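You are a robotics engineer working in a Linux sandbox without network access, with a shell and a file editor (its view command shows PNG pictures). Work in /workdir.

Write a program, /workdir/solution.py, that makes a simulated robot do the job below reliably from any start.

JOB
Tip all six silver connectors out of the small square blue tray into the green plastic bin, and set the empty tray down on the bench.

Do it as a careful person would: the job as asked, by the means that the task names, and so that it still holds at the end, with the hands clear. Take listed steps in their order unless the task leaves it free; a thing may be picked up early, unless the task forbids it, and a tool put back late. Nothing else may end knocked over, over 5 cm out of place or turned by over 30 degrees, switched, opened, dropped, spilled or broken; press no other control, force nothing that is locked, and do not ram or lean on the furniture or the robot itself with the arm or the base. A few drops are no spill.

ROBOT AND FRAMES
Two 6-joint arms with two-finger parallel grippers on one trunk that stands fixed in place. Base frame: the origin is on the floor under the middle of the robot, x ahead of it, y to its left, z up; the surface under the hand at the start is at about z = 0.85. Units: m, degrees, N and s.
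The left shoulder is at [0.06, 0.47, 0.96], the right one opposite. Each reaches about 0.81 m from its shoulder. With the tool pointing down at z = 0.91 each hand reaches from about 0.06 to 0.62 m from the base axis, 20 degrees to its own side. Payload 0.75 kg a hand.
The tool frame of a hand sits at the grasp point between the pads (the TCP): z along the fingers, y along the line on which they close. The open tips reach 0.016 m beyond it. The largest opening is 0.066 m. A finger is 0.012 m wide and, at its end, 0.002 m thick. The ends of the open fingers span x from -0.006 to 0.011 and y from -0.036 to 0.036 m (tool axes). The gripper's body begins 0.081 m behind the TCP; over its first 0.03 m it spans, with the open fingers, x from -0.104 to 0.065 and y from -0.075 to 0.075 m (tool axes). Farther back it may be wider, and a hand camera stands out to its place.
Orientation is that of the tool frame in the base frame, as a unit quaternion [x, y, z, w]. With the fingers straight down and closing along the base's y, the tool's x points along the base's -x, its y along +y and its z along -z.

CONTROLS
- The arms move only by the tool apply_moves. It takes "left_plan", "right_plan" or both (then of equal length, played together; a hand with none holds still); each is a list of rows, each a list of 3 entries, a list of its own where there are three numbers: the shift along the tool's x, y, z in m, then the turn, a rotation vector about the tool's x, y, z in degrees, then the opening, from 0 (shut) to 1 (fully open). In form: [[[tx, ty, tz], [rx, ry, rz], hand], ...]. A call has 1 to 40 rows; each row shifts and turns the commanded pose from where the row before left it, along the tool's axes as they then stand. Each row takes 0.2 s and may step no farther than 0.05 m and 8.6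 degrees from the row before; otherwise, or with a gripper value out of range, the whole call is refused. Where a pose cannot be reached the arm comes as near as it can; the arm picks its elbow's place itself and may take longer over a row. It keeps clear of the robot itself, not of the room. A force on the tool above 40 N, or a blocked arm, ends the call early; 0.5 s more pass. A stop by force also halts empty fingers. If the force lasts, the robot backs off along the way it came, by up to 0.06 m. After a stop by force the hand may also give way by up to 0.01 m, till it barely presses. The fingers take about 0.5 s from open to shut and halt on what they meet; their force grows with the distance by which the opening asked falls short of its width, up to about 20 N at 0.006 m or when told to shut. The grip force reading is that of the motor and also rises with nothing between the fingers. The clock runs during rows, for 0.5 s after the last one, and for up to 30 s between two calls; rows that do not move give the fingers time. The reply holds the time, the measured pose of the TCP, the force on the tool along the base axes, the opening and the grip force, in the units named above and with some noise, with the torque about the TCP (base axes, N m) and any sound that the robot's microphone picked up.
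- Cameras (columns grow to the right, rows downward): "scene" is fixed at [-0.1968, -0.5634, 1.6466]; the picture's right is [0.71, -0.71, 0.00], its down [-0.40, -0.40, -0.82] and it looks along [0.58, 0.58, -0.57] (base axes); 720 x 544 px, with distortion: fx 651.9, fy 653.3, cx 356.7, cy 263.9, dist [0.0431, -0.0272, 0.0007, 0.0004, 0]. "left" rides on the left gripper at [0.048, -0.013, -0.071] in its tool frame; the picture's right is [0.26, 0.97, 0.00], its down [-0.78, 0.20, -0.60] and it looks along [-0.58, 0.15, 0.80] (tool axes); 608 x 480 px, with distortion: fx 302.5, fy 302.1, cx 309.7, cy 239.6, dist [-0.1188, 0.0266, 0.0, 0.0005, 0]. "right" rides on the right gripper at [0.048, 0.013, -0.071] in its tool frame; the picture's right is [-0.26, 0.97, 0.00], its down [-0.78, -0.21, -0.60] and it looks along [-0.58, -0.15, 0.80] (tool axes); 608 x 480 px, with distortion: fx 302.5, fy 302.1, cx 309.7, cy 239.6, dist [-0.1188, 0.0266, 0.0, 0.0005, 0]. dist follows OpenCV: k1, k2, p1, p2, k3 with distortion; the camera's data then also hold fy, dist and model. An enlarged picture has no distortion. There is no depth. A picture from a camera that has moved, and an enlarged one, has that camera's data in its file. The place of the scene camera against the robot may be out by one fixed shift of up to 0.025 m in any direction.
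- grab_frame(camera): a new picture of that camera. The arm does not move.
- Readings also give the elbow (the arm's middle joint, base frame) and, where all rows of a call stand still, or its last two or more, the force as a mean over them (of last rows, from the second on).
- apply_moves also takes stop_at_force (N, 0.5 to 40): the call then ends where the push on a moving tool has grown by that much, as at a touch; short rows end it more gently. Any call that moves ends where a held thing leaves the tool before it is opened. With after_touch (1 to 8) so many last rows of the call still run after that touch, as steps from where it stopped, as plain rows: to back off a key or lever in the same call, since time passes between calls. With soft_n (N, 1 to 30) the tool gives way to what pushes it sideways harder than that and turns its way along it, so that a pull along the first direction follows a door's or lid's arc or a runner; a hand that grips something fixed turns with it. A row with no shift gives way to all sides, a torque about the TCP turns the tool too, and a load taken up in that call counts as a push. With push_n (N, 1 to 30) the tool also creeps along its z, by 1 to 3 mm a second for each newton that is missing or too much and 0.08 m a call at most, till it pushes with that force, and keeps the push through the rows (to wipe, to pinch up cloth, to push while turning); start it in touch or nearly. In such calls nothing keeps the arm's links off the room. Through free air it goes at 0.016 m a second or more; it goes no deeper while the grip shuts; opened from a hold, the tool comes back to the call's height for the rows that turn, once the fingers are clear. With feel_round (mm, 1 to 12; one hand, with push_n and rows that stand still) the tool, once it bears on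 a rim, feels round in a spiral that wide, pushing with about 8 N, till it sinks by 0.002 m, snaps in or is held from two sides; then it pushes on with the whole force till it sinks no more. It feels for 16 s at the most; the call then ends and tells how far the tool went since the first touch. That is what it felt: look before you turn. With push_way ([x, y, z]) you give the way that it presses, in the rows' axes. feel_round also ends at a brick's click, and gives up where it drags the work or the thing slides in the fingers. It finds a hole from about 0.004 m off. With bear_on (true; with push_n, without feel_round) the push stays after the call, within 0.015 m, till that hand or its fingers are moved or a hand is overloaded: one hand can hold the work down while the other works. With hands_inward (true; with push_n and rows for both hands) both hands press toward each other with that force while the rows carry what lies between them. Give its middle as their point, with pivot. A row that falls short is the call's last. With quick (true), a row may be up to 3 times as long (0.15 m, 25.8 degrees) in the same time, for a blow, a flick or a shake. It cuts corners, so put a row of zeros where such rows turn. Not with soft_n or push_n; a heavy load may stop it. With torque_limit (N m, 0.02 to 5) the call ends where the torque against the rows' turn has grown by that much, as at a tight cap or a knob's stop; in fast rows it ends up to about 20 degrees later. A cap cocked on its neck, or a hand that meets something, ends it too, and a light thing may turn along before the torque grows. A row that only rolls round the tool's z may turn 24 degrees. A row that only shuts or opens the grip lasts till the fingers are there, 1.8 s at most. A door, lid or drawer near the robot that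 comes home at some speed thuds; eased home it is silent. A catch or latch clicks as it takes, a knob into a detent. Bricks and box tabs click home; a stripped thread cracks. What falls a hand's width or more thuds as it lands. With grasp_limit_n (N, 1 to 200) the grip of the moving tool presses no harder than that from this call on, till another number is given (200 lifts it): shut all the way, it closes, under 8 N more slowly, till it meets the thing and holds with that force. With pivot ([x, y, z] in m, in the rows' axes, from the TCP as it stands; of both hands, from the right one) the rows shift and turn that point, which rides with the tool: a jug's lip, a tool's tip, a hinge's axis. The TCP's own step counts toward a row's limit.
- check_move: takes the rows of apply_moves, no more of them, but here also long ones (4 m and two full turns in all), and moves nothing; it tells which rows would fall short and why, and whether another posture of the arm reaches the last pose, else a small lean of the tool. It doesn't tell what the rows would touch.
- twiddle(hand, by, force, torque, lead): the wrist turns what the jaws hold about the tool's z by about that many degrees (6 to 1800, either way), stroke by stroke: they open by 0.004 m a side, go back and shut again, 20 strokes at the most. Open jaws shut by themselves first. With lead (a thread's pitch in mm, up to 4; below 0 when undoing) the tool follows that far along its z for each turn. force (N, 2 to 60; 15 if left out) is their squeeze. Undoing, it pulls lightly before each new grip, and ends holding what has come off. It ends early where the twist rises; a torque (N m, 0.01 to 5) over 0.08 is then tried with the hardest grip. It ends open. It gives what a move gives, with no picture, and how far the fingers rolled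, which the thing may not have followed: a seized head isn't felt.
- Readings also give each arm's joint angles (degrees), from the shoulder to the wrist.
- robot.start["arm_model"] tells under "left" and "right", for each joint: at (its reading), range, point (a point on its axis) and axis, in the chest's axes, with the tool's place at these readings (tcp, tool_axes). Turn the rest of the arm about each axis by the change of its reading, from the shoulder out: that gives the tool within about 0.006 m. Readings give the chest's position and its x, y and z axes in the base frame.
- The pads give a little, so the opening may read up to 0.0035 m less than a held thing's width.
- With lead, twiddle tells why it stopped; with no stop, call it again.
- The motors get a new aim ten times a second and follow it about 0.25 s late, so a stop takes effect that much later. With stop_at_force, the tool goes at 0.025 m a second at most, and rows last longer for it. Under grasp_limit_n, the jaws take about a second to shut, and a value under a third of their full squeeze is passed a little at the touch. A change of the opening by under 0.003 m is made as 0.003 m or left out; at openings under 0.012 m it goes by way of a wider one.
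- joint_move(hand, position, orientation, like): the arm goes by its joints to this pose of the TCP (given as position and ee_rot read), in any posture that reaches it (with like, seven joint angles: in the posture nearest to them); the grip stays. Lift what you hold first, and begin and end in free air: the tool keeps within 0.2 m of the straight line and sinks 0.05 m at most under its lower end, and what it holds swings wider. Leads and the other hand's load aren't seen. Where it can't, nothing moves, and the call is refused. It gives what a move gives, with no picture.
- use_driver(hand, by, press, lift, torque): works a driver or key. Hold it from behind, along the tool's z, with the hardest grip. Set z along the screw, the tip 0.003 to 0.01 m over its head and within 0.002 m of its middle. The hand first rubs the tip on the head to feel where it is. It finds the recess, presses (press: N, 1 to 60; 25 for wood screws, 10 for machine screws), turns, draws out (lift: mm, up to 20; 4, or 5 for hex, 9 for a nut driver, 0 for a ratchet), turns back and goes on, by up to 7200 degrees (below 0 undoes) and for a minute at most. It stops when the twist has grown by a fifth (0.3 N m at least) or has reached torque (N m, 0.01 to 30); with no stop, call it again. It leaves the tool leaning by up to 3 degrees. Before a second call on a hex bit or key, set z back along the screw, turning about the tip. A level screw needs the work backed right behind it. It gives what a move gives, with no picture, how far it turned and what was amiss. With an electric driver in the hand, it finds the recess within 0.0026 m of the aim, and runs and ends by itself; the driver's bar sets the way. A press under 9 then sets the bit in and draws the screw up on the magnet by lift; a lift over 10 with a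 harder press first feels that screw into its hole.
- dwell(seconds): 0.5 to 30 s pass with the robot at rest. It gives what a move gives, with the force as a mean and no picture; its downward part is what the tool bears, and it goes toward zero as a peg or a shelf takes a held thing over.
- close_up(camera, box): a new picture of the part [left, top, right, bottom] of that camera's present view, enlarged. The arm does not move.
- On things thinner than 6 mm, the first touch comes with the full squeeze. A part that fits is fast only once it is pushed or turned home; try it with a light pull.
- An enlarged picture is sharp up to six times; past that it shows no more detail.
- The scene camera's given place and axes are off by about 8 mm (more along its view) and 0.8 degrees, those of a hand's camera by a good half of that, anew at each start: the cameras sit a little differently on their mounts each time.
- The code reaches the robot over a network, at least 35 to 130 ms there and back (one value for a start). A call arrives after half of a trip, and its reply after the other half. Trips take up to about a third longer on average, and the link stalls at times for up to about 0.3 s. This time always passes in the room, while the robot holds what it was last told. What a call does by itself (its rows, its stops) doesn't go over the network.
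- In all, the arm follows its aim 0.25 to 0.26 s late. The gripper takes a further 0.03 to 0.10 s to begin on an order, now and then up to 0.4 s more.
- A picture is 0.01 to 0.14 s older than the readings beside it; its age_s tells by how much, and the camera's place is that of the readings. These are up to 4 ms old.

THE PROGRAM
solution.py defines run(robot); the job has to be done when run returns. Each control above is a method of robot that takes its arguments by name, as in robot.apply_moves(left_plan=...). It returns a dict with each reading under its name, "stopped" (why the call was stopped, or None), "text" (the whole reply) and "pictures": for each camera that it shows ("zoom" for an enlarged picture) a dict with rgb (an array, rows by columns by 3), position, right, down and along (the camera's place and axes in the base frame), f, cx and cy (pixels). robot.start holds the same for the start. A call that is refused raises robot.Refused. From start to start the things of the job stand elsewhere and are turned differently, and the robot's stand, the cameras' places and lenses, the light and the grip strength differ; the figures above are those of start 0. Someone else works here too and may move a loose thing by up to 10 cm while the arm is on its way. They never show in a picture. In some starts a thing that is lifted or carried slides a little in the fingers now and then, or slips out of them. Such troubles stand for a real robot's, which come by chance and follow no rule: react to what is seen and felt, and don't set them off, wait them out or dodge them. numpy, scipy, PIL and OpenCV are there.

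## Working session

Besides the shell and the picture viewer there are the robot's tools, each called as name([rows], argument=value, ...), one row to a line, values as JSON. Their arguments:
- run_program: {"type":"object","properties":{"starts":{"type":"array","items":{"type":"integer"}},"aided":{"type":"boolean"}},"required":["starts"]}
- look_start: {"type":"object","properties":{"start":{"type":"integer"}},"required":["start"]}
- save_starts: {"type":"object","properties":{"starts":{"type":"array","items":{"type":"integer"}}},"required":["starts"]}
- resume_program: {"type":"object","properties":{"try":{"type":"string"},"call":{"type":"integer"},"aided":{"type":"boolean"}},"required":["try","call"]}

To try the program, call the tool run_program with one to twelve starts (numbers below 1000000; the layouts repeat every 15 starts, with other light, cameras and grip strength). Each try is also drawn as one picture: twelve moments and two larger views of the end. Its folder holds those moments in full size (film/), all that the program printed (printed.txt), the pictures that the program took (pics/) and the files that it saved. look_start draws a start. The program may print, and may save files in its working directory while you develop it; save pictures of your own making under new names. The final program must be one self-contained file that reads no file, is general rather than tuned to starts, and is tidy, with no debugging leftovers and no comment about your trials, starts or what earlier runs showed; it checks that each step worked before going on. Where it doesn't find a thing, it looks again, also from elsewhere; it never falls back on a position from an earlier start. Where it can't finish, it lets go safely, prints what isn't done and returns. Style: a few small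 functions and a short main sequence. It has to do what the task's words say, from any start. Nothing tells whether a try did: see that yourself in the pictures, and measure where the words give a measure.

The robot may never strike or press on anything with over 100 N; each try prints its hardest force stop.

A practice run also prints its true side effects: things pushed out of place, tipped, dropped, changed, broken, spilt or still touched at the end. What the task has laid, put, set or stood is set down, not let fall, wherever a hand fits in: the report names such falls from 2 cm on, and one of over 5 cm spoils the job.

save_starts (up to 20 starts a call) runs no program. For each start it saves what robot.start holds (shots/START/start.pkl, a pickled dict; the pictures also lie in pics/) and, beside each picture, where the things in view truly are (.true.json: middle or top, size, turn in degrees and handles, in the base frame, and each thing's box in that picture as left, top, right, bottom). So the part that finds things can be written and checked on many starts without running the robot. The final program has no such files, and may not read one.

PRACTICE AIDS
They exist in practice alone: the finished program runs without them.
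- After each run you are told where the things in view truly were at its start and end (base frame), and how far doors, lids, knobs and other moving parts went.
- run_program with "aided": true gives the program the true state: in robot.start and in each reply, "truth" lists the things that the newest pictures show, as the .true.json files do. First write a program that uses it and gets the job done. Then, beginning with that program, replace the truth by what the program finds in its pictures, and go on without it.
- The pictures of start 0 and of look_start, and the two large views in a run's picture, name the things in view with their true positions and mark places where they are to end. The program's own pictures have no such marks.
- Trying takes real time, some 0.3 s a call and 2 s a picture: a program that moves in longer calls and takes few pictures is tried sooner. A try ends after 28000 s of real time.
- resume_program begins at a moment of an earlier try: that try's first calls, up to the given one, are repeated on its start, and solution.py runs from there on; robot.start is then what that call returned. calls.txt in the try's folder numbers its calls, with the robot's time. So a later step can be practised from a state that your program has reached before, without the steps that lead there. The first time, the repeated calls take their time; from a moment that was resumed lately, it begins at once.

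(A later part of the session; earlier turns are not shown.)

```bash
cd /workdir && cat -n dev/core.py | sed -n 1,420p
```

```text
     1	"""Tip the connectors out of the blue tray into the green bin and put the tray back on the bench.
     2	
     3	The right hand pinches one wall of the tray and rolls it over the bin; the left hand's camera watches the bin.
     4	"""
     5	from collections import namedtuple
     6	from contextlib import suppress
     7	from itertools import product
     8	
     9	import cv2
    10	import numpy as np
    11	from scipy.optimize import least_squares
    12	from scipy.spatial.transform import Rotation
    13	
    14	CONNECTORS, CONNECTOR_AREA = 6, 0.00048     # their number, and the most that one covers in a picture
    15	BENCH, WOOD = 0.85, (1.21, 1.0, 0.73)       # the bench's height, and its red, green and blue in white light
    16	HALF, WALL, RIM = 0.055, 0.0035, 0.016      # the tray's half side, wall and height
    17	BIN_RIM = 0.11
    18	LYING = 0.007                               # height of a lying connector's axis
    19	CARRY = BENCH + BIN_RIM + 0.065             # the tray's underside on its way; the arm may sag by 0.035
    20	WRIST, ARM = 0.2, 0.585                     # TCP to wrist; farthest the wrist is taken from the shoulder
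    21	OPEN, AJAR = 0.066, 0.018                   # the fingers' opening: full, and astride the tray's wall
    22	APPROACH = ((0.12, 0.065), (0.055, 0.042), (0.03, 0.026), (0.018, 0.019))     # looks: how far back and up from the grip
    23	
    24	# Tool frame: the fingertips' corner on the camera's side, and the outer corners of camera, rail, motor and wrist.
    25	TIP = np.array([0.009, 0.0, 0.016])
    26	GRIPPER = np.array([*product([0.065], (-0.013, 0.013), [-0.084]),
    27	                    *product((-0.025, 0.025), (-0.075, 0.075), (-0.073, -0.105)),
    28	                    *product([-0.108], (-0.024, 0.024), (-0.09, -0.137)),
    29	                    *product((-0.035, 0.035), (-0.035, 0.035), (-0.15, -0.22))])
    30	
    31	# A thing has its origin in the middle of its underside. hues: OpenCV hue; yaws: first guesses;
    32	# distance: how far a hand camera stays off to see it whole.
    33	Thing = namedtuple("Thing", "name corners hues yaws distance")
    34	TRAY = Thing("tray", np.array(list(product((-HALF, HALF), (-HALF, HALF), (0, RIM)))),
    35	             (98, 120), range(0, 90, 30), 0.28)
    36	BIN = Thing("bin", np.array([(x, y, z) for x in (-0.085, 0.085) for y, z in
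    37	                             ((-0.1, 0), (0.1, 0), (0.1, BIN_RIM), (-0.05, BIN_RIM), (-0.1, 0.055))]),
    38	            (36, 80), range(0, 360, 45), 0.40)
    39	
    40	# seen: the pose as the camera has it; pose: set upright; edge: the share of the patch's edge that is on the outline;
    41	# fill, bare: the shares of the outline's inside that have the thing's colour and the bench's.
    42	Sighting = namedtuple("Sighting", "view seen pose edge fill bare")
    43	
    44	
    45	class Setback(Exception):
    46	    """A step went wrong, and can be tried again."""
    47	
    48	
    49	class FellShort(Setback):
    50	    """The arm could not follow its way."""
    51	
    52	
    53	class Impossible(Exception):
    54	    """The job cannot be finished."""
    55	
    56	
    57	# ---------------------------------------------------------------- poses (4 x 4 matrices)
    58	
    59	def pose(place=(0, 0, 0), rotation=np.eye(3)):
    60	    T = np.eye(4)
    61	    T[:3, :3], T[:3, 3] = rotation, place
    62	    return T
    63	
    64	
    65	def turn(axes, *degrees):
    66	    return Rotation.from_euler(axes, np.squeeze(degrees), degrees=True).as_matrix()
    67	
    68	
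    69	def aim(heading, slant):
    70	    """Tool axes with the fingers slanted from straight down toward the heading."""
    71	    return turn("ZY", heading, -slant) @ np.diag([-1.0, 1.0, -1.0])
    72	
    73	
    74	def about(point, rotation):
    75	    return pose(point - rotation @ point, rotation)
    76	
    77	
    78	def apply(T, points):
    79	    return np.asarray(points, float) @ T[:3, :3].T + T[:3, 3]
    80	
    81	
    82	def raised(T, by):
    83	    return pose((0, 0, by)) @ T
    84	
    85	
    86	def bearing(vector):
    87	    return np.degrees(np.arctan2(vector[1], vector[0]))
    88	
    89	
    90	def apart(A, B):
    91	    return np.linalg.norm(A[:3, 3] - B[:3, 3])
    92	
    93	
    94	def righting(T):
    95	    """The least rotation that sets a pose upright."""
    96	    return Rotation.align_vectors([[0, 0, 1]], [T[:3, 2]])[0].as_matrix()
    97	
    98	
    99	def camera_pose(picture):
   100	    return pose(picture["position"], np.transpose([picture["right"], picture["down"], picture["along"]]))
   101	
   102	
   103	# ---------------------------------------------------------------- seeing
   104	
   105	def hsv(rgb):
   106	    """Hue (0 to 180), saturation and value (0 to 255) of each pixel."""
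   107	    return np.moveaxis(cv2.cvtColor(rgb.astype(np.float32), cv2.COLOR_RGB2HSV) * [0.5, 255, 1], 2, 0)
   108	
   109	
   110	class View:
   111	    """One picture, with the ray of each pixel in the base frame. The camera may lean about the pivot."""
   112	
   113	    def __init__(self, picture, camera=None, pivot=None):
   114	        camera = camera_pose(picture) if camera is None else camera
   115	        self.f, self.eye = picture["f"], camera[:3, 3]
   116	        self.pivot = self.eye if pivot is None else pivot
   117	        self.rgb = cv2.GaussianBlur(picture["rgb"].astype(np.float32), (0, 0), 0.7)
   118	        self.hue, self.saturation, self.value = hsv(self.rgb)
   119	        self.black = self.value < 0.3 * np.percentile(self.value, 80)
   120	        lens = np.array([[self.f, 0, picture["cx"]], [0, picture.get("fy", self.f), picture["cy"]], [0, 0, 1]])
   121	        pixels = np.indices(self.value.shape, float)[::-1].reshape(2, -1).T.copy()
   122	        flat = cv2.undistortPoints(pixels[:, None], lens, np.array(picture.get("dist", [0] * 5), float))
   123	        rays = flat[:, 0] @ camera[:3, :2].T + camera[:3, 2]
   124	        self.rays = (rays / np.linalg.norm(rays, axis=1, keepdims=True)).reshape(self.rgb.shape)
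   125	
   126	    def coloured(self, thing):
   127	        return ((self.hue >= thing.hues[0]) & (self.hue <= thing.hues[1])
   128	                & (self.saturation >= 65) & (self.saturation * self.value >= 20 * 255))
   129	
   130	    def wooden(self):
   131	        brown = (self.hue >= 5) & (self.hue <= 32) & ~self.black
   132	        return brown & (self.saturation >= 0.55 * np.median([40, *self.saturation[brown][::50]]))
   133	
   134	    def scale(self, T):
   135	        """Pixels to the metre at a pose."""
   136	        return self.f / np.linalg.norm(T[:3, 3] - self.eye)
   137	
   138	    def on_level(self, rays, z, T=np.eye(4)):
   139	        """Where rays meet the plane at height z in the frame T, in that frame."""
   140	        eye, rays = apply(np.linalg.inv(T), self.eye), rays @ T[:3, :3]
   141	        return eye + rays * (z - eye[2]) / np.minimum(rays[..., 2:], -1e-6)
   142	
   143	    def outside(self, thing, T, rays):
   144	        """How many pixels each ray passes outside the outline of a thing at pose T (below 0: inside)."""
   145	        sight = apply(T, thing.corners) - self.eye
   146	        first, second = np.triu_indices(len(sight), 1)
   147	        planes = np.cross(sight[first], sight[second])
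   148	        planes /= np.linalg.norm(planes, axis=1, keepdims=True)
   149	        planes = np.vstack([planes, -planes])
   150	        planes = planes[(planes @ sight.T).max(axis=1) < 1e-9]
   151	        return self.f * (rays @ planes.T).max(axis=-1, initial=-1)
   152	
   153	    def edge_rays(self, mask):
   154	        """Up to 300 rays along the outer edge of a mask, but not along the black gripper or the picture's border."""
   155	        grown = cv2.dilate(mask.astype(np.uint8), cv2.getStructuringElement(cv2.MORPH_CROSS, (3, 3)))
   156	        contours = cv2.findContours(grown, cv2.RETR_EXTERNAL, cv2.CHAIN_APPROX_NONE)[0]
   157	        x, y = np.vstack([np.zeros((0, 1, 2), int), *contours])[:, 0].T
   158	        hidden = np.pad((self.black & ~mask)[1:-1, 1:-1], 1, constant_values=True)
   159	        keep = cv2.blur(hidden.astype(np.float32), (5, 5))[y, x] < 0.18
   160	        return self.rays[y[keep], x[keep]][::1 + keep.sum() // 300]
   161	
   162	    def upright(self, T):
   163	        """The pose of a thing that stands level, without the camera's lean."""
   164	        return about(self.pivot, righting(T)) @ T
   165	
   166	
   167	def largest_patch(mask):
   168	    labels = cv2.connectedComponents(mask.astype(np.uint8))[1]
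   169	    return labels == 1 + np.bincount(labels.ravel(), minlength=2)[1:].argmax()
   170	
   171	
   172	def without_specks(mask, size=3):
   173	    return cv2.morphologyEx(mask.astype(np.uint8), cv2.MORPH_OPEN, np.ones((size, size), np.uint8)) > 0
   174	
   175	
   176	def fit(view, thing, rays, guess, doubt, tolerances):
   177	    """The pose near guess whose outline follows the edge rays, to finer and finer tolerances (pixels).
   178	
   179	    doubt: of the thing's x, y, z (m) and yaw, and of the camera's lean (degrees)."""
   180	    sigma = np.array([*doubt[:3], *np.radians([doubt[3], doubt[4], doubt[4]])])
   181	    level, lean = view.upright(guess), righting(guess).T
   182	
   183	    def seen(x):
   184	        x = x * sigma
   185	        tilt = Rotation.from_rotvec([x[4], x[5], 0]).as_matrix() @ lean
   186	        return about(view.pivot, tilt) @ level @ pose(x[:3], Rotation.from_rotvec([0, 0, x[3]]).as_matrix())
   187	
   188	    def misfit(x, tolerance):
   189	        miss = view.outside(thing, seen(x), rays) / tolerance
   190	        return np.concatenate([0.5 * np.sign(miss) * np.sqrt(np.log1p(miss ** 2)), x])
   191	
   192	    x = np.zeros(6)
   193	    for tolerance in tolerances:
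   194	        x = least_squares(misfit, x, args=(tolerance,), method="lm", max_nfev=120, xtol=1e-3, ftol=1e-4).x
   195	    return seen(x)
   196	
   197	
   198	def rated(view, thing, T, mask):
   199	    """The sighting of a thing at pose T, rated against the patch of its colour."""
   200	    rays = view.edge_rays(mask)
   201	    inside = (view.outside(thing, T, view.rays[::2, ::2]) < 0) & (mask | ~view.black)[::2, ::2]
   202	    if len(rays) < 20 or not inside.any():
   203	        return Sighting(view, T, view.upright(T), 0.0, 0.0, 1.0)
   204	    miss = view.outside(thing, T, rays) / view.scale(T)
   205	    notch = miss < -0.008       # where something lies across the rim
   206	    edge = np.sum(abs(miss) < max(2 / view.scale(T), 0.0012)) / max(20, np.sum(~notch))
   207	    fill, bare = (pixels[::2, ::2][inside].mean() for pixels in (mask, view.wooden()))
   208	    return Sighting(view, T, view.upright(T), edge, fill, bare)
   209	
   210	
   211	def sightings(view, thing, lean):
   212	    """Each patch on the bench with the thing's colour and about its size, the best match first."""
   213	    _, labels, stats, _ = cv2.connectedComponentsWithStats(view.coloured(thing).astype(np.uint8))
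   214	    size, found = np.ptp(thing.corners, axis=0), []
   215	    for label in np.flatnonzero(stats[1:, cv2.CC_STAT_AREA] > 150) + 1:
   216	        mask = labels == label
   217	        x, y, _ = view.on_level(view.rays[mask].mean(axis=0), BENCH + size[2] / 2)
   218	        place = pose((x, y, BENCH))
   219	        area = mask.sum() / view.scale(place) ** 2
   220	        if 0.1 < x < 0.8 and abs(y) < 0.8 and 0.15 < area / (size[0] * size[1]) < 3:
   221	            rays = view.edge_rays(mask)
   222	            fits = [fit(view, thing, rays[::3], place @ pose(rotation=turn("z", yaw)),
   223	                        (0.1, 0.1, 0.006, 60, lean), (0.01 * view.scale(place), 2)) for yaw in thing.yaws]
   224	            T = min(fits, key=lambda T: np.minimum(abs(view.outside(thing, T, rays)), 3).sum())
   225	            found.append(rated(view, thing, fit(view, thing, rays, T, (0.03, 0.03, 0.005, 10, lean / 2), [1]), mask))
   226	    return sorted(found, key=lambda s: -s.edge * s.fill)
   227	
   228	
   229	def follow(view, thing, guess, doubt):
   230	    """A sighting of a thing that should be close to guess."""
   231	    reach = 2.5 * max(doubt[:3]) * view.scale(guess)
   232	    mask = largest_patch(view.coloured(thing) & (view.outside(thing, guess, view.rays) < reach))
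   233	    return rated(view, thing, fit(view, thing, view.edge_rays(mask), guess, doubt, (reach / 4, 4, 1.5)), mask)
   234	
   235	
   236	def contents(tray, least=0.004):
   237	    """Points (tray frame) of whatever lies in a sighted tray and is at least so wide."""
   238	    view = tray.view
   239	    points = view.on_level(view.rays, RIM, tray.seen)
   240	    other = (abs(points[..., :2]).max(axis=-1) < HALF - WALL) & ~view.coloured(TRAY) & ~view.black
   241	    return points[without_specks(other, round(least * view.scale(tray.seen)))]
   242	
   243	
   244	def is_tray(sighting):
   245	    """Connectors hide little of a tray; a blue carton has a broad label."""
   246	    return sighting.fill > 0.78 and not len(contents(sighting, 0.026))
   247	
   248	
   249	def is_full_tray(sighting):
   250	    return is_tray(sighting) and len(contents(sighting)) > 0
   251	
   252	
   253	def is_bin(sighting):
   254	    return sighting.fill > 0.75
   255	
   256	
   257	def silver_spots(saturation, scale, region, greyer, narrowest, widest):
   258	    """Patches greyer than the surface round them: each one's mask, and its size in connectors."""
   259	    disc = cv2.getStructuringElement(cv2.MORPH_ELLIPSE, (int(widest * scale) | 1,) * 2)
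   260	    around = cv2.morphologyEx(saturation.astype(np.uint8), cv2.MORPH_CLOSE, disc)
   261	    silver = without_specks(region & (saturation < greyer * around) & (around > 50), round(narrowest * scale))
   262	    count, labels = cv2.connectedComponents(silver.astype(np.uint8), connectivity=4)
   263	    for label in range(1, count):
   264	        outline = cv2.convexHull(np.argwhere(labels == label).astype(np.int32))
   265	        yield labels == label, cv2.contourArea(outline) / scale ** 2 / CONNECTOR_AREA
   266	
   267	
   268	def count_connectors(view, bin_pose):
   269	    """How many connectors lie on the bin's floor; those that touch go by their size."""
   270	    floor = (abs(view.on_level(view.rays, 0.01, bin_pose)) < BIN.corners.max(axis=0) + 0.002).all(axis=-1)
   271	    spots = silver_spots(view.saturation, view.scale(raised(bin_pose, 0.01)), floor, 0.7, 0.005, 0.018)
   272	    return sum(int(np.ceil(size)) for _, size in spots if size > 0.125)
   273	
   274	
   275	def strays(view, place, within):
   276	    """The connectors near a place that shine on the bare bench, the nearest first, each as its points."""
   277	    points, scale, found = view.on_level(view.rays, BENCH + LYING), view.scale(pose(place)), []
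   278	    bench = view.wooden() & (np.linalg.norm(points - place, axis=-1) < 0.15)
   279	    if not bench.any():
   280	        return []
   281	    gains = WOOD / np.median(view.rgb[bench], axis=0)       # they take out the colour cast
   282	    saturation = hsv(np.minimum(view.rgb * gains / gains.min(), 255))[1]
   283	    for spot, size in silver_spots(saturation, scale, ~view.black, 0.45, 0.003, 0.022):
   284	        stray = points[spot]
   285	        if np.linalg.norm(stray.mean(axis=0) - place) > within or not 0.19 < size < 2.7:
   286	            continue
   287	        gap = cv2.distanceTransform((~spot).astype(np.uint8), cv2.DIST_L2, 3) / scale
   288	        ring = (gap > 0.003) & (gap < 0.012) & ~view.black
   289	        if (np.sum(ring & bench) > 0.4 * ring.sum()
   290	                and abs(np.median(view.hue[ring & bench]) - np.median(view.hue[bench])) < 1.2
   291	                and np.percentile(view.value[spot], 90) > 0.8 * np.median(view.value[bench])):
   292	            found.append(stray)
   293	    return sorted(found, key=lambda stray: np.linalg.norm(stray.mean(axis=0) - place))
   294	
   295	
   296	def camera_shift(view, brightest, tool):
   297	    """How far a hand camera sits from its given place (tool axes), from the open fingertips; None if unclear.
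   298	
   299	    brightest: each pixel's highest value in pictures from several poses, in which only the fingers stay dark."""
   300	    rays, eye = view.rays @ tool[:3, :3], apply(np.linalg.inv(tool), view.eye)
   301	    across, wanted = [], []
   302	    for side in (-1, 1):
   303	        tip = TIP + [0, side * 0.0335, 0]
   304	        sight = (tip - eye) / np.linalg.norm(tip - eye)
   305	        near = rays @ sight > np.cos(0.25)
   306	        dark = brightest < np.percentile(brightest[near], [3, 50]) @ [0.6, 0.4]
   307	        finger = rays[largest_patch(without_specks(near & dark))]
   308	        if not len(finger):
   309	            return None
   310	        ray = finger[np.argmax(finger @ (np.cross(sight, [0, -1, 0]) - [0, side * 0.45, 0]))]
   311	        across.append(np.eye(3) - np.outer(ray, ray))
   312	        wanted.append(across[-1] @ (tip - eye))
   313	    shift, miss = np.linalg.lstsq(np.vstack(across), np.concatenate(wanted), rcond=None)[:2]
   314	    return shift if miss[0] < 0.0012 ** 2 and np.linalg.norm(shift) < 0.02 else None
   315	
   316	
   317	# ---------------------------------------------------------------- the hands
   318	
   319	class Hand:
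   320	    """One arm with its gripper and camera. Poses are given as they truly lie: without the hand's seen lean."""
   321	
   322	    def __init__(self, robot, name):
   323	        self.robot, self.name = robot, name
   324	        self.shoulder = np.add(robot.start["chest position"], robot.start["arm_model"][name]["point"][1])
   325	        self.note(robot.start)
   326	        self.home = self.command = self.reading
   327	        self.home_joints = robot.start[name + "_joint angles"]
   328	        self.asked_opening = self.opening
   329	        picture = robot.start["pictures"][name]
   330	        self.mount = np.linalg.inv(self.reading) @ camera_pose(picture)
   331	        self.brightest = View(picture).value
   332	        self.lean, self.shift = np.eye(3), np.zeros(3)
   333	
   334	    def note(self, reply):
   335	        rotation = Rotation.from_quat(reply[self.name + "_ee_rot"]).as_matrix()
   336	        self.reading = pose(reply[self.name + "_position"], rotation)
   337	        self.opening = reply[self.name + "_opening"]
   338	
   339	    @property
   340	    def tool(self):
   341	        return about(self.reading[:3, 3], self.lean) @ self.reading
   342	
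   343	    @property
   344	    def holds(self):
   345	        return self.asked_opening == 0 and self.opening > 0.0008
   346	
   347	    @property
   348	    def holds_wall(self):
   349	        return self.holds and self.opening < WALL + 0.002
   350	
   351	    def to_wrist(self, T):
   352	        return T[:3, 3] - WRIST * self.lean.T @ T[:3, 2] - self.shoulder
   353	
   354	    def overreach(self, T):
   355	        return np.linalg.norm(self.to_wrist(T)) - ARM
   356	
   357	    def drawn_in(self, T, spare=0.0):
   358	        """The pose, drawn level toward the shoulder if the arm has not so much reach to spare."""
   359	        return pose(turn("z", bearing(self.to_wrist(T))) @ [-1.1 * max(0, self.overreach(T) + spare), 0, 0]) @ T
   360	
   361	    def wrist_bend(self, T):
   362	        """Degrees between forearm and tool. Near 0 the wrist has to spin round to follow."""
   363	        to_wrist = self.to_wrist(T)
   364	        rise = np.arctan2(to_wrist[2], np.hypot(*to_wrist[:2])) - np.arccos(min(1, np.linalg.norm(to_wrist) / 0.606))
   365	        forearm = turn("ZY", bearing(to_wrist), -np.degrees(rise))[:, 0]
   366	        return np.degrees(np.arccos(forearm @ T[:3, 2]))
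   367	
   368	    def play(self, rows):
   369	        for first in range(0, len(rows), 40):
   370	            plan = [[*row, min(1.0, self.asked_opening / OPEN)] for row in rows[first:first + 40]]
   371	            reply = self.robot.apply_moves(**{self.name + "_plan": plan})
   372	            self.note(reply)
   373	            if reply["stopped"] or "out of reach" in reply["text"]:
   374	                self.command = self.reading
   375	                raise Setback(reply["stopped"]) if reply["stopped"] else FellShort(f"the {self.name} hand fell short")
   376	
   377	    def move(self, *targets, step=0.035, swing=7, onward=False):
   378	        """Go through the poses in straight lines. onward: the arm goes on as it came, trailing by as much."""
   379	        start = here = self.reading if onward else self.command
   380	        rows = []
   381	        for target in targets:
   382	            target = about(target[:3, 3], self.lean.T) @ target
   383	            shift = target[:3, 3] - here[:3, 3]
   384	            spin = Rotation.from_matrix(here[:3, :3].T @ target[:3, :3]).as_rotvec(degrees=True)
   385	            count = int(max(np.linalg.norm(shift) / step, np.linalg.norm(spin) / swing)) + 1
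   386	            for row in range(count):
   387	                axes = here[:3, :3] @ Rotation.from_rotvec(spin * row / count, degrees=True).as_matrix()
   388	                rows.append([(shift @ axes / count).tolist(), (spin / count).tolist()])
   389	            here = target
   390	        self.command = self.command @ np.linalg.inv(start) @ here
   391	        self.play(rows)
   392	
   393	    def grip(self, opening):
   394	        self.asked_opening = opening
   395	        self.play([[[0, 0, 0], [0, 0, 0]]] * 3)
   396	
   397	    def move_freely(self, target):
   398	        """Move the empty hand straight, or by its joints where the arm's posture is in the way."""
   399	        try:
   400	            self.move(target)
   401	        except FellShort:
   402	            self.note(self.robot.joint_move(hand=self.name, position=target[:3, 3].tolist(), like=self.home_joints,
   403	                                            orientation=Rotation.from_matrix(target[:3, :3]).as_quat().tolist()))
   404	            self.command = target
   405	
   406	    def travel(self, target):
   407	        """Go to a pose high above the bench with open fingers, rising clear of things first."""
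   408	        if self.tool[2, 3] < CARRY - 0.01:
   409	            self.move_freely(self.drawn_in(raised(self.tool, CARRY + 0.015 - self.tool[2, 3])))
   410	        self.asked_opening = OPEN
   411	        self.move_freely(target)
   412	
   413	    def look(self):
   414	        picture = self.robot.grab_frame(camera=self.name)["pictures"][self.name]
   415	        self.reading = camera_pose(picture) @ np.linalg.inv(self.mount)
   416	        if self.opening > OPEN - 0.001:
   417	            view = View(picture)
   418	            self.brightest = np.maximum(self.brightest, view.value)
   419	            shift = camera_shift(view, self.brightest, self.reading)
   420	            self.shift = self.shift if shift is None else shift
```

```bash
cd /workdir && cat -n dev/core.py | sed -n 420,900p; cat dev/debug.py
```

```text
   420	            self.shift = self.shift if shift is None else shift
   421	        return View(picture, self.tool @ pose(self.shift) @ self.mount, self.reading[:3, 3])
   422	
   423	    def look_at(self, place, distance, least_slant=-10, roll=0):
   424	        """A view with the place between the open fingertips, from as steeply above as the arm reaches."""
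   425	        sight = TIP - self.mount[:3, 3]
   426	        point = self.mount[:3, 3] + distance * sight / np.linalg.norm(sight)
   427	        for slant in range(least_slant, 45, 5):
   428	            axes = aim(bearing(place - self.shoulder), slant) @ turn("z", roll)
   429	            target = pose(place - axes @ point, axes)
   430	            target[2, 3] = max(target[2, 3], CARRY + 0.015)
   431	            if self.overreach(target) < 0:
   432	                break
   433	        self.travel(target)
   434	        return self.look()
   435	
   436	    def look_closely(self, thing, sighting):
   437	        """An enlarged view of a thing that look_at has just sighted."""
   438	        y, x = np.nonzero(sighting.view.outside(thing, sighting.seen, sighting.view.rays) < 3)
   439	        box = np.array([x.min(), y.min(), x.max(), y.max()]).tolist()
   440	        picture = self.robot.close_up(camera=self.name, box=box)["pictures"]["zoom"]
   441	        return View(picture, pose(sighting.view.eye, self.lean @ camera_pose(picture)[:3, :3]))
   442	
   443	    def level_by(self, sighting):
   444	        """Take the hand's lean from a thing that stands level."""
   445	        self.lean = righting(sighting.seen) @ self.lean
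   446	        return sighting.pose
   447	
   448	
   449	# ---------------------------------------------------------------- the steps
   450	
   451	def likely_places(hand, thing, wanted, last):
   452	    """Where the thing was last seen, where the scene camera sees the like, then all over the hand's side."""
   453	    if last is not None:
   454	        yield last[:3, 3]
   455	    scene = View(hand.robot.grab_frame(camera="scene")["pictures"]["scene"])
   456	    found = [s for s in sightings(scene, thing, 1) if s.edge * s.fill > 0.2]
   457	    yield from (s.pose[:3, 3] for s in sorted(found, key=lambda s: not wanted(s)))
   458	    for y, x in product((0.15, 0.0, 0.3), (0.35, 0.52)):
   459	        yield np.array([x, y * np.sign(hand.shoulder[1]), BENCH])
   460	
   461	
   462	def find(hand, thing, wanted, last=None):
   463	    """A clear sighting from above by the hand's camera."""
   464	    visited = []
   465	    for likely in likely_places(hand, thing, wanted, last):
   466	        queue = [likely]
   467	        while queue and len(visited) < 16:
   468	            place = queue.pop(0)
   469	            if any(np.linalg.norm(place - other) < 0.03 for other in visited):
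   470	                continue
   471	            try:
   472	                found = sightings(hand.look_at(place, thing.distance), thing, 3)
   473	            except (Setback, hand.robot.Refused):
   474	                continue
   475	            visited.append(place)
   476	            for s in found:
   477	                known = last is not None and apart(s.pose, last) < 0.18 and s.fill > 0.72
   478	                if np.linalg.norm(s.pose[:3, 3] - place) < 0.06 and s.edge > 0.7 and (known or wanted(s)):
   479	                    hand.level_by(s)
   480	                    return s
   481	            queue += [s.pose[:3, 3] for s in found if s.edge * s.fill > 0.35]
   482	    raise Impossible(f"the {thing.name} was not found")
   483	
   484	
   485	class BinWatch:
   486	    """Finds the bin from above, then keeps it in sight from aside."""
   487	
   488	    def __init__(self, hand):
   489	        self.hand, self.pose = hand, None
   490	        self.locate()
   491	
   492	    def locate(self):
   493	        self.pose = find(self.hand, BIN, is_bin, self.pose).pose
   494	        view = self.hand.look_at(self.pose[:3, 3] + [0, 0, BIN_RIM / 2], 0.46, least_slant=15)
   495	        self.seen = follow(view, BIN, self.pose, (0.015, 0.015, 0.006, 4, 3)).seen
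   496	
   497	    def moved(self):
   498	        now = follow(self.hand.look(), BIN, self.seen, (0.01, 0.01, 0.001, 2, 0.1))
   499	        return apart(now.seen, self.seen) > 0.012 or now.edge * now.fill < 0.35
   500	
   501	    def in_the_way(self, points):
   502	        """Whether any point is in or close to the bin."""
   503	        near = abs(apply(np.linalg.inv(self.pose), points)) < BIN.corners.max(axis=0) + 0.02
   504	        return near.all(axis=1).any()
   505	
   506	
   507	def grip_pose(wall, back=0.0, up=0.0):
   508	    """The tool, in the tray's frame, slanted along +x with its fingers astride the wall at +y (1) or -y (-1)."""
   509	    axes = aim(0, 50)
   510	    return pose([0.004 - back, wall * (HALF - WALL / 2 + 0.003), 0.004 + up] - axes @ TIP, axes)
   511	
   512	
   513	def choose_grip(hand, tray, watch, rank):
   514	    """The tray's pose, turned so that its +x is the way to come in, and the wall to pinch."""
   515	    points, options = contents(tray), []
   516	    for quarter, wall in product(range(0, 360, 90), (-1, 1)):
   517	        turned = tray.pose @ pose(rotation=turn("z", quarter))
   518	        way = [turned @ grip_pose(wall, back, up) for back, up in (*APPROACH, (0, 0), (0, CARRY - BENCH))]
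   519	        if any(hand.overreach(T) > 0 or hand.wrist_bend(T) > 100 or watch.in_the_way(apply(T, GRIPPER)) for T in way):
   520	            continue
   521	        x, y, _ = (points @ turn("z", quarter)).T
   522	        under_finger = np.sum((abs(x + 0.008) < 0.022) & (y * wall > HALF - 0.015)) / tray.view.scale(tray.seen) ** 2
   523	        straight = min(hand.wrist_bend(T) for T in way) < 12
   524	        awkward = abs(bearing(turned[:3, 0]) - 20) / 90 + (wall > 0)
   525	        options.append((awkward + 3 * straight + under_finger / 0.00005, turned, wall))
   526	    if not options:
   527	        raise Impossible("the tray cannot be reached")
   528	    return sorted(options, key=lambda option: option[0])[rank % len(options)][1:]
   529	
   530	
   531	def pinch(hand, tray, wall):
   532	    """Slide the fingers in astride the wall, looking at each stage, and shut them. Returns the tool's pose."""
   533	    hand.move(tray @ grip_pose(wall, *APPROACH[0]))
   534	    near = [s for s in sightings(hand.look(), TRAY, 3) if apart(s.pose, tray) < 0.05 and s.edge * s.fill > 0.4]
   535	    if not near:
   536	        raise Setback("the tray is no longer where it was")
   537	    seen = hand.level_by(near[0])
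   538	    tray = seen @ pose(rotation=turn("z", 90 * round(bearing(seen[:3, :3].T @ tray[:3, 0]) / 90)))
   539	    hand.asked_opening = AJAR
   540	    for stage, (back, up) in enumerate(APPROACH[1:]):
   541	        hand.move(tray @ grip_pose(wall, back, up), step=0.012, onward=stage > 0)
   542	        sighting = follow(hand.look(), TRAY, tray, (0.001, 0.008, 0.0005, 1, 0.1))
   543	        if sighting.bare > 0.18 or sighting.edge < 0.15 or apart(sighting.pose, tray) > 0.015:
   544	            raise Setback("the tray is no longer where it was")
   545	        tray = hand.level_by(sighting)
   546	    if abs((np.linalg.inv(tray) @ hand.tool - grip_pose(wall))[1, 3]) > 0.005:
   547	        raise Setback("the fingers are not over the tray's wall")
   548	    hand.move(tray @ grip_pose(wall, -0.002, -0.008), step=0.006, onward=True)
   549	    hand.grip(0)
   550	    if not hand.holds_wall:
   551	        raise Setback("the fingers did not get the tray's wall")
   552	    return hand.tool
   553	
   554	
   555	def lift(hand, place, wall):
   556	    """Bring the tray high above where it was pinched, and make sure by feel and by sight that it is in the fingers."""
   557	    hand.move(raised(place, CARRY - BENCH), step=0.02, swing=5)
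   558	    held = follow(hand.look(), TRAY, hand.tool @ np.linalg.inv(grip_pose(wall)), (0.005, 0.005, 0.005, 3, 3))
   559	    if not hand.holds_wall or held.fill < 0.4:
   560	        raise Setback("the tray does not sit well in the fingers")
   561	
   562	
   563	def pour_pose(bin_pose, wall, outward, tilt, nose):
   564	    """The tool's pose with the tray rolled by tilt and its front raised by nose (degrees).
   565	
   566	    The far lip is over the bin's middle, tray and gripper are above the bin's rim, and the wrist is not straight."""
   567	    grip, tipped = grip_pose(wall), turn("xy", wall * tilt, -nose)
   568	    axes = turn("z", outward + wall * 25 - bearing(tipped @ grip[:3, 2])) @ tipped
   569	    lip = np.array([0, -wall * HALF, RIM])
   570	    lowest = ((np.vstack([TRAY.corners, apply(grip, GRIPPER)]) - lip) @ axes.T)[:, 2].min()
   571	    height = np.interp(tilt, (0, 45), (CARRY, CARRY - 0.03)) - lowest
   572	    return pose([*bin_pose[:2, 3], height] - axes @ lip, axes) @ grip
   573	
   574	
   575	def pour_path(hand, bin_pose, wall):
   576	    """The poses from level to past upright. For a far bin the tray's front rises, and then the hand holds back."""
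   577	    outward = bearing(bin_pose[:3, 3] - hand.shoulder)
   578	    for nose in (0, 4, 8, 12):
   579	        path = [pour_pose(bin_pose, wall, outward, tilt, nose * min(1, tilt / 20)) for tilt in range(0, 121, 10)]
   580	        overreach = max(map(hand.overreach, path))
   581	        if overreach < -0.015:
   582	            break
   583	    if overreach > 0.04:
   584	        raise Impossible("the bin is out of reach")
   585	    return [hand.drawn_in(T, 0.015) for T in path]
   586	
   587	
   588	def carry_to_bin(hand, watch, place, wall):
   589	    for _ in range(3):
   590	        lift(hand, place, wall)
   591	        if watch.moved():
   592	            watch.locate()
   593	        hand.move(pour_path(hand, watch.pose, wall)[0], step=0.025, swing=5)
   594	        if not watch.moved():
   595	            return
   596	    raise Setback("the bin does not stay where it is")
   597	
   598	
   599	def tip_out(hand, path):
   600	    """Roll the tray over and, from however far it got, back to level while it is still above the bin."""
   601	    try:
   602	        hand.move(*path[1:], step=0.02, swing=4)
   603	        hand.grip(0)
   604	    finally:
   605	        reached = np.argmax([np.trace(T[:3, :3].T @ hand.tool[:3, :3]) for T in path])
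   606	        hand.move(*(raised(T, 0.02) for T in path[reached::-1]))
   607	
   608	
   609	def set_down(hand, watch, place, wall):
   610	    """Lower the held tray till the tool is at the place, or as near as the bin allows, and let go."""
   611	    hand.move(raised(place, CARRY - BENCH), step=0.025, swing=5)
   612	    with suppress(Impossible, Setback, hand.robot.Refused):
   613	        if watch.moved():
   614	            watch.locate()
   615	    body = np.vstack([GRIPPER, apply(np.linalg.inv(grip_pose(wall)), TRAY.corners)])
   616	    while watch.in_the_way(apply(place, body)):
   617	        place = pose(turn("z", bearing(place[:3, 3] - watch.pose[:3, 3])) @ [0.01, 0, 0]) @ place
   618	    hand.move(raised(place, CARRY - BENCH), raised(place, 0.03), step=0.02)
   619	    hand.move(raised(place, -0.003), step=0.007, onward=True)
   620	    hand.grip(AJAR)
   621	
   622	
   623	def put_back(hand, watch, place, wall, tries=3):
   624	    """Set the tray down; after a setback once more, as long as it is still in the fingers."""
   625	    try:
   626	        if hand.holds:
   627	            set_down(hand, watch, place, wall)
   628	    except Setback:
   629	        if tries == 1 or not hand.holds:
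   630	            raise
   631	        put_back(hand, watch, place, wall, tries - 1)
   632	
   633	
   634	def pour_once(hand, watch, tray, rank, goal):
   635	    """Pinch the tray, tip what it holds into the bin and, whatever happens on the way, set it down at the goal."""
   636	    turned, wall = choose_grip(hand, tray, watch, rank)
   637	    place = pinch(hand, turned, wall)
   638	    try:
   639	        if len(contents(tray)):
   640	            carry_to_bin(hand, watch, place, wall)
   641	            tip_out(hand, pour_path(hand, watch.pose, wall))
   642	        else:
   643	            lift(hand, place, wall)
   644	    finally:
   645	        put_back(hand, watch, pose([*(goal - tray.pose)[:2, 3], 0]) @ place, wall)
   646	
   647	
   648	def empty_tray(hand, watch, tray, goal=None):
   649	    """Pour till the tray has been set down, at the goal or where it stood, and is seen empty. Returns that sighting."""
   650	    for attempt in range(9):
   651	        went_well = False
   652	        try:
   653	            pour_once(hand, watch, tray, attempt // 3, tray.pose if goal is None else goal)
   654	            went_well = True
   655	        except Setback as setback:
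   656	            print("Trying again:", setback)
   657	            hand.grip(AJAR)
   658	        tray = find(hand, TRAY, is_tray, tray.pose)
   659	        if went_well and not len(contents(tray)):
   660	            return tray
   661	    raise Impossible("the tray has not been emptied and set down")
   662	
   663	
   664	def times_tried(stray, tried):
   665	    return sum(np.linalg.norm(stray.mean(axis=0) - place) < 0.02 for place in tried)
   666	
   667	
   668	def spot_stray(hand, tray, place, tried):
   669	    """A view and the points of a connector near a place that shows there from two viewpoints; or None."""
   670	    for stray in strays(hand.look_at(place, TRAY.distance), place, 0.12):
   671	        middle = stray.mean(axis=0)
   672	        in_tray = abs(apply(np.linalg.inv(tray), middle)).max() < HALF
   673	        if not in_tray and times_tried(stray, tried) < 3:
   674	            view = hand.look_at(middle, TRAY.distance)
   675	            for again in strays(view, middle, 0.015):
   676	                return view, again
   677	    return None
   678	
   679	
   680	def choose_stray_grip(hand, watch, view, stray, goal, rank):
   681	    """The tool's pose from a stray's middle, and the opening: fingers clear of its neighbours, gripper to the front."""
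   682	    middle, options = stray.mean(axis=0), []
   683	    others = view.on_level(view.rays, BENCH + LYING)[~view.wooden() & ~view.black] - middle
   684	    for heading, slant in product(range(-60, 121, 15), (25, 40)):
   685	        level, axes = turn("z", heading), aim(heading, slant)
   686	        grip = pose(level @ [-0.002, 0, -LYING] - axes @ TIP, axes)
   687	        way = [pose(place + [0, 0, up]) @ grip for place in (middle, goal) for up in (0, 0.05)]
   688	        if any(hand.overreach(T) > 0 or hand.wrist_bend(T) > 100 or watch.in_the_way(apply(T, GRIPPER)) for T in way):
   689	            continue
   690	        half_width = abs((stray - middle) @ level[:, 1]).max()
   691	        x, y, _ = (others @ level).T
   692	        under_fingers = np.sum((abs(x + 0.003) < 0.012) & (abs(abs(y) - half_width - 0.01) < 0.008))
   693	        overhang = max(x for x, _, z in apply(grip, GRIPPER) if z < 0.12)
   694	        cost = under_fingers / view.scale(pose(middle)) ** 2 / 0.00004 + half_width / 0.006 + overhang / 0.04
   695	        options.append((cost, grip, 2 * half_width + 0.016))
   696	    if not options:
   697	        raise Setback("a connector lies out of reach on the bench")
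   698	    return sorted(options, key=lambda option: option[0])[3 * rank % len(options)][1:]
   699	
   700	
   701	def pick_up(hand, middle, grip, opening):
   702	    """Come down on a connector, looking at each stage, and shut the fingers on it. Returns where it lay."""
   703	    ahead, place = turn("z", bearing(grip[:3, 2]))[:, 0], middle
   704	    hand.asked_opening = opening
   705	    hand.move(hand.drawn_in(raised(pose(middle) @ grip, 0.16)))
   706	    for stage, (back, up) in enumerate(((0.02, 0.065), (0.01, 0.04), (0.005, 0.025))):
   707	        hand.move(raised(pose(place - back * ahead) @ grip, up), step=0.015, onward=stage > 0)
   708	        near = strays(hand.look(), place, 0.04)
   709	        if not near:
   710	            raise Setback("the connector is no longer where it was")
   711	        # From so low, a connector that stands on end seems to lie farther ahead.
   712	        place = near[0].mean(axis=0)
   713	        place -= max(0, (place - middle) @ ahead - 0.006) * ahead
   714	    hand.move(raised(pose(place) @ grip, -0.006), step=0.007, onward=True)
   715	    hand.grip(0)
   716	    if hand.opening < 0.005:
   717	        raise Setback("the fingers did not get the connector")
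   718	    return place
   719	
   720	
   721	def return_stray(hand, watch, tray, view, stray, rank):
   722	    """Pick a connector off the bench and lay it on a free spot in the tray."""
   723	    taken = contents(tray)
   724	    goal = apply(tray.pose, max(product((0, -0.024, 0.024), (0, -0.024, 0.024), [WALL + LYING]),
   725	                                key=lambda spot: np.linalg.norm(taken - spot, axis=1).min(initial=0.03)))
   726	    grip, opening = choose_stray_grip(hand, watch, view, stray, goal, rank)
   727	    try:
   728	        place = pick_up(hand, stray.mean(axis=0), grip, opening)
   729	        hand.move(raised(pose(place) @ grip, 0.06), raised(pose(goal) @ grip, 0.06), step=0.02)
   730	        hand.move(raised(pose(goal) @ grip, 0.002), step=0.01, onward=True)
   731	    finally:
   732	        hand.grip(hand.opening + 0.008)
   733	
   734	
   735	def gather(hand, watch, tray, missing):
   736	    """Search round the tray and on the way to the bin, and lay the spilt connectors back in the tray."""
   737	    way = pose(tray.pose[:3, 3], turn("z", bearing(watch.pose[:3, 3] - tray.pose[:3, 3])))
   738	    offsets = product(np.arange(-0.12, apart(way, watch.pose) - 0.04, 0.1), (0, 0.09, -0.09), [0])
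   739	    places, tried = [apply(way, offset) for offset in sorted(offsets, key=lambda o: np.hypot(o[0] - 0.06, 2 * o[1]))], []
   740	    while missing and places and len(tried) < 3 * CONNECTORS:
   741	        found = None
   742	        with suppress(Setback, hand.robot.Refused):
   743	            found = spot_stray(hand, tray.pose, places[0], tried)
   744	        if found is None:
   745	            places.pop(0)
   746	            continue
   747	        view, stray = found
   748	        try:
   749	            return_stray(hand, watch, tray, view, stray, times_tried(stray, tried))
   750	            missing -= 1
   751	        except Setback as setback:
   752	            print("Trying again:", setback)
   753	        tried.append(stray.mean(axis=0))
   754	        tray = find(hand, TRAY, is_tray, tray.pose)
   755	    return tray
   756	
   757	
   758	def count_missing(watch):
   759	    """How many connectors are not seen in the bin, with the camera swung round to look straight down into it."""
   760	    missing = CONNECTORS
   761	    for distance in (0.39, 0.35):
   762	        view = watch.hand.look_at(watch.pose[:3, 3], distance, least_slant=25, roll=-160)
   763	        sighting = follow(view, BIN, watch.pose, (0.015, 0.015, 0.006, 4, 3))
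   764	        missing = min(missing, CONNECTORS - count_connectors(watch.hand.look_closely(BIN, sighting), sighting.seen))
   765	        if missing <= 0:
   766	            return 0
   767	    return missing
   768	
   769	
   770	def withdraw(hand):
   771	    try:
   772	        hand.travel(hand.home)
   773	    except (Setback, hand.robot.Refused) as reason:
   774	        print(f"The {hand.name} hand is not back:", reason)
   775	
   776	
   777	def tip_all(hand, watch, tray):
   778	    """Pour till all connectors are counted in the bin. Returns the last sighting of the tray."""
   779	    for _ in range(4):
   780	        tray = empty_tray(hand, watch, tray)
   781	        withdraw(hand)
   782	        missing = count_missing(watch)
   783	        if not missing:
   784	            return tray
   785	        watch.locate()
   786	        tray = gather(hand, watch, tray, missing)
   787	        if not len(contents(tray)):
   788	            break
   789	    raise Impossible(f"{missing} of the {CONNECTORS} connectors are not seen in the bin")
   790	
   791	
   792	def run(robot):
   793	    hand, watcher = Hand(robot, "right"), Hand(robot, "left")
   794	    try:
   795	        watch = BinWatch(watcher)
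   796	        full = find(hand, TRAY, is_full_tray)
   797	        empty = tip_all(hand, watch, full)
   798	        if apart(empty.pose, full.pose) > 0.05:
   799	            watch.locate()
   800	            empty_tray(hand, watch, find(hand, TRAY, is_tray, empty.pose), goal=full.pose)
   801	        print("Done")
   802	    except (Impossible, Setback, robot.Refused) as reason:
   803	        print("Not done:", reason)
   804	    withdraw(hand)
   805	    withdraw(watcher)


# ======== development only ========
import pickle as _pk, sys as _sys, traceback as _tb
np.set_printoptions(precision=4, suppress=True, linewidth=200)
_log = open('log.txt', 'w')
def _p(*a): print(*a, file=_log, flush=True)
def _who():
    f = _sys._getframe(2); n = []
    while f and len(n) < 3:
        if f.f_code.co_name not in ('play', 'move', 'look', '_run', 'run', '_w', 'travel', 'move_freely', 'look_at', '<listcomp>', '<genexpr>') and f.f_globals is globals(): n.append(f.f_code.co_name)
        f = f.f_back
    return n[0] if n else 'run'
class _R:
    def __init__(s, r): s.r, s.start, s.Refused, s.n, s.truth = r, r.start, r.Refused, 0, None
    def __getattr__(s, k):
        def call(**kw):
            z = getattr(s.r, k)(**kw); s.n += 1; t = ''
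            if 'truth' in z:
                s.truth = z['truth']
                t = [(x['name'][-4:], x['centre'], x['yaw'], x['tilt']) for x in z['truth'] if x['name'] in ('screws tray', 'returns bin')]
            if k == 'grab_frame':
                _pk.dump((dict(z['pictures'][kw['camera']]), z.get('truth')), open(f'p{s.n:03d}.pkl', 'wb'))
                _p(s.n, 'PIC', kw['camera'], _who(), t)
            elif k == 'close_up':
                _pk.dump((dict(z['pictures']['zoom']), z.get('truth')), open(f'z{s.n - 1:03d}.pkl', 'wb'))
            elif k == 'apply_moves':
                h = 'left' if 'left_plan' in kw else 'right'; H = _hands[h]
                _p(s.n, z['time'], h[0], _who(), len(kw[h + '_plan']), z[h + '_position'], 'trail', ((z[h + '_position'] - H.command[:3, 3]) * 1000).round().astype(int), 'o', z[h + '_opening'], 'F', z[h + '_force'], z['stopped'] or '', z.get('heard', ''), t)
            return z
        return call
_hands = {}
_init = Hand.__init__
def _i(self, robot, name): _init(self, robot, name); _hands[name] = self
Hand.__init__ = _i
_rated = rated
def rated(view, thing, T, mask):
    s = _rated(view, thing, T, mask); x = ''
    if thing is TRAY:
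        x = 'tip', (apply(np.linalg.inv(T) @ min(_hands.values(), key=lambda h: apart(h.tool, T)).tool, TIP) * 1000).round(1)
    if s.edge * s.fill > .15: _p('     see', thing.name, s.pose[:3, 3].round(4), 'yaw %.1f' % bearing(s.pose[:3, 0]), 'lean', Rotation.from_matrix(righting(T).T).as_rotvec(degrees=True)[:2].round(1), 'e %.2f f %.2f b %.2f' % (s.edge, s.fill, s.bare), *x)
    return s
_count = count_connectors
def count_connectors(view, T):
    n = _count(view, T); _p('     count', n); return n
_pp = pour_path
def pour_path(hand, b, wall):
    p = _pp(hand, b, wall); g = np.linalg.inv(grip_pose(wall))
    _p('     path D %.3f nose %.0f back' % (np.linalg.norm((b[:3, 3] - hand.shoulder)[:2]), np.degrees(np.arcsin((p[5] @ g)[2, 0]))), [int(1000 * np.linalg.norm((apply(T @ g, (0, -wall * HALF, RIM)) - b[:3, 3])[:2])) for T in p]); return p
_st = strays
def strays(view, place, within):
    r = _st(view, place, within); H = _hands['right']
    tr = [np.array(x['centre']) for x in (H.robot.truth or []) if x['name'] == 'camera connector']
    for s in r:
        m = s.mean(0); e = min(tr, key=lambda c: np.linalg.norm(c - m)) if tr else m
        _p('     stray', m[:2].round(3), 'err', ((m - e) * 1000).round().astype(int), 'area', round(len(s) / view.scale(pose(m)) ** 2 * 1e6), 'in tool', (apply(np.linalg.inv(H.tool), m) * 1000).round().astype(int))
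    return r
_cg = choose_stray_grip
def choose_stray_grip(*a):
    g, o = _cg(*a); _p('     sgrip closing %.0f slant %.0f open %.3f' % (bearing(g[:3, 1]), np.degrees(np.arccos(-g[2, 2])), o)); return g, o
_run = run
def run(robot):
    try: _run(_R(robot))
    except Exception: _p(_tb.format_exc()); raise
    _p('shifts', [h.shift.round(4) for h in _hands.values()])
```

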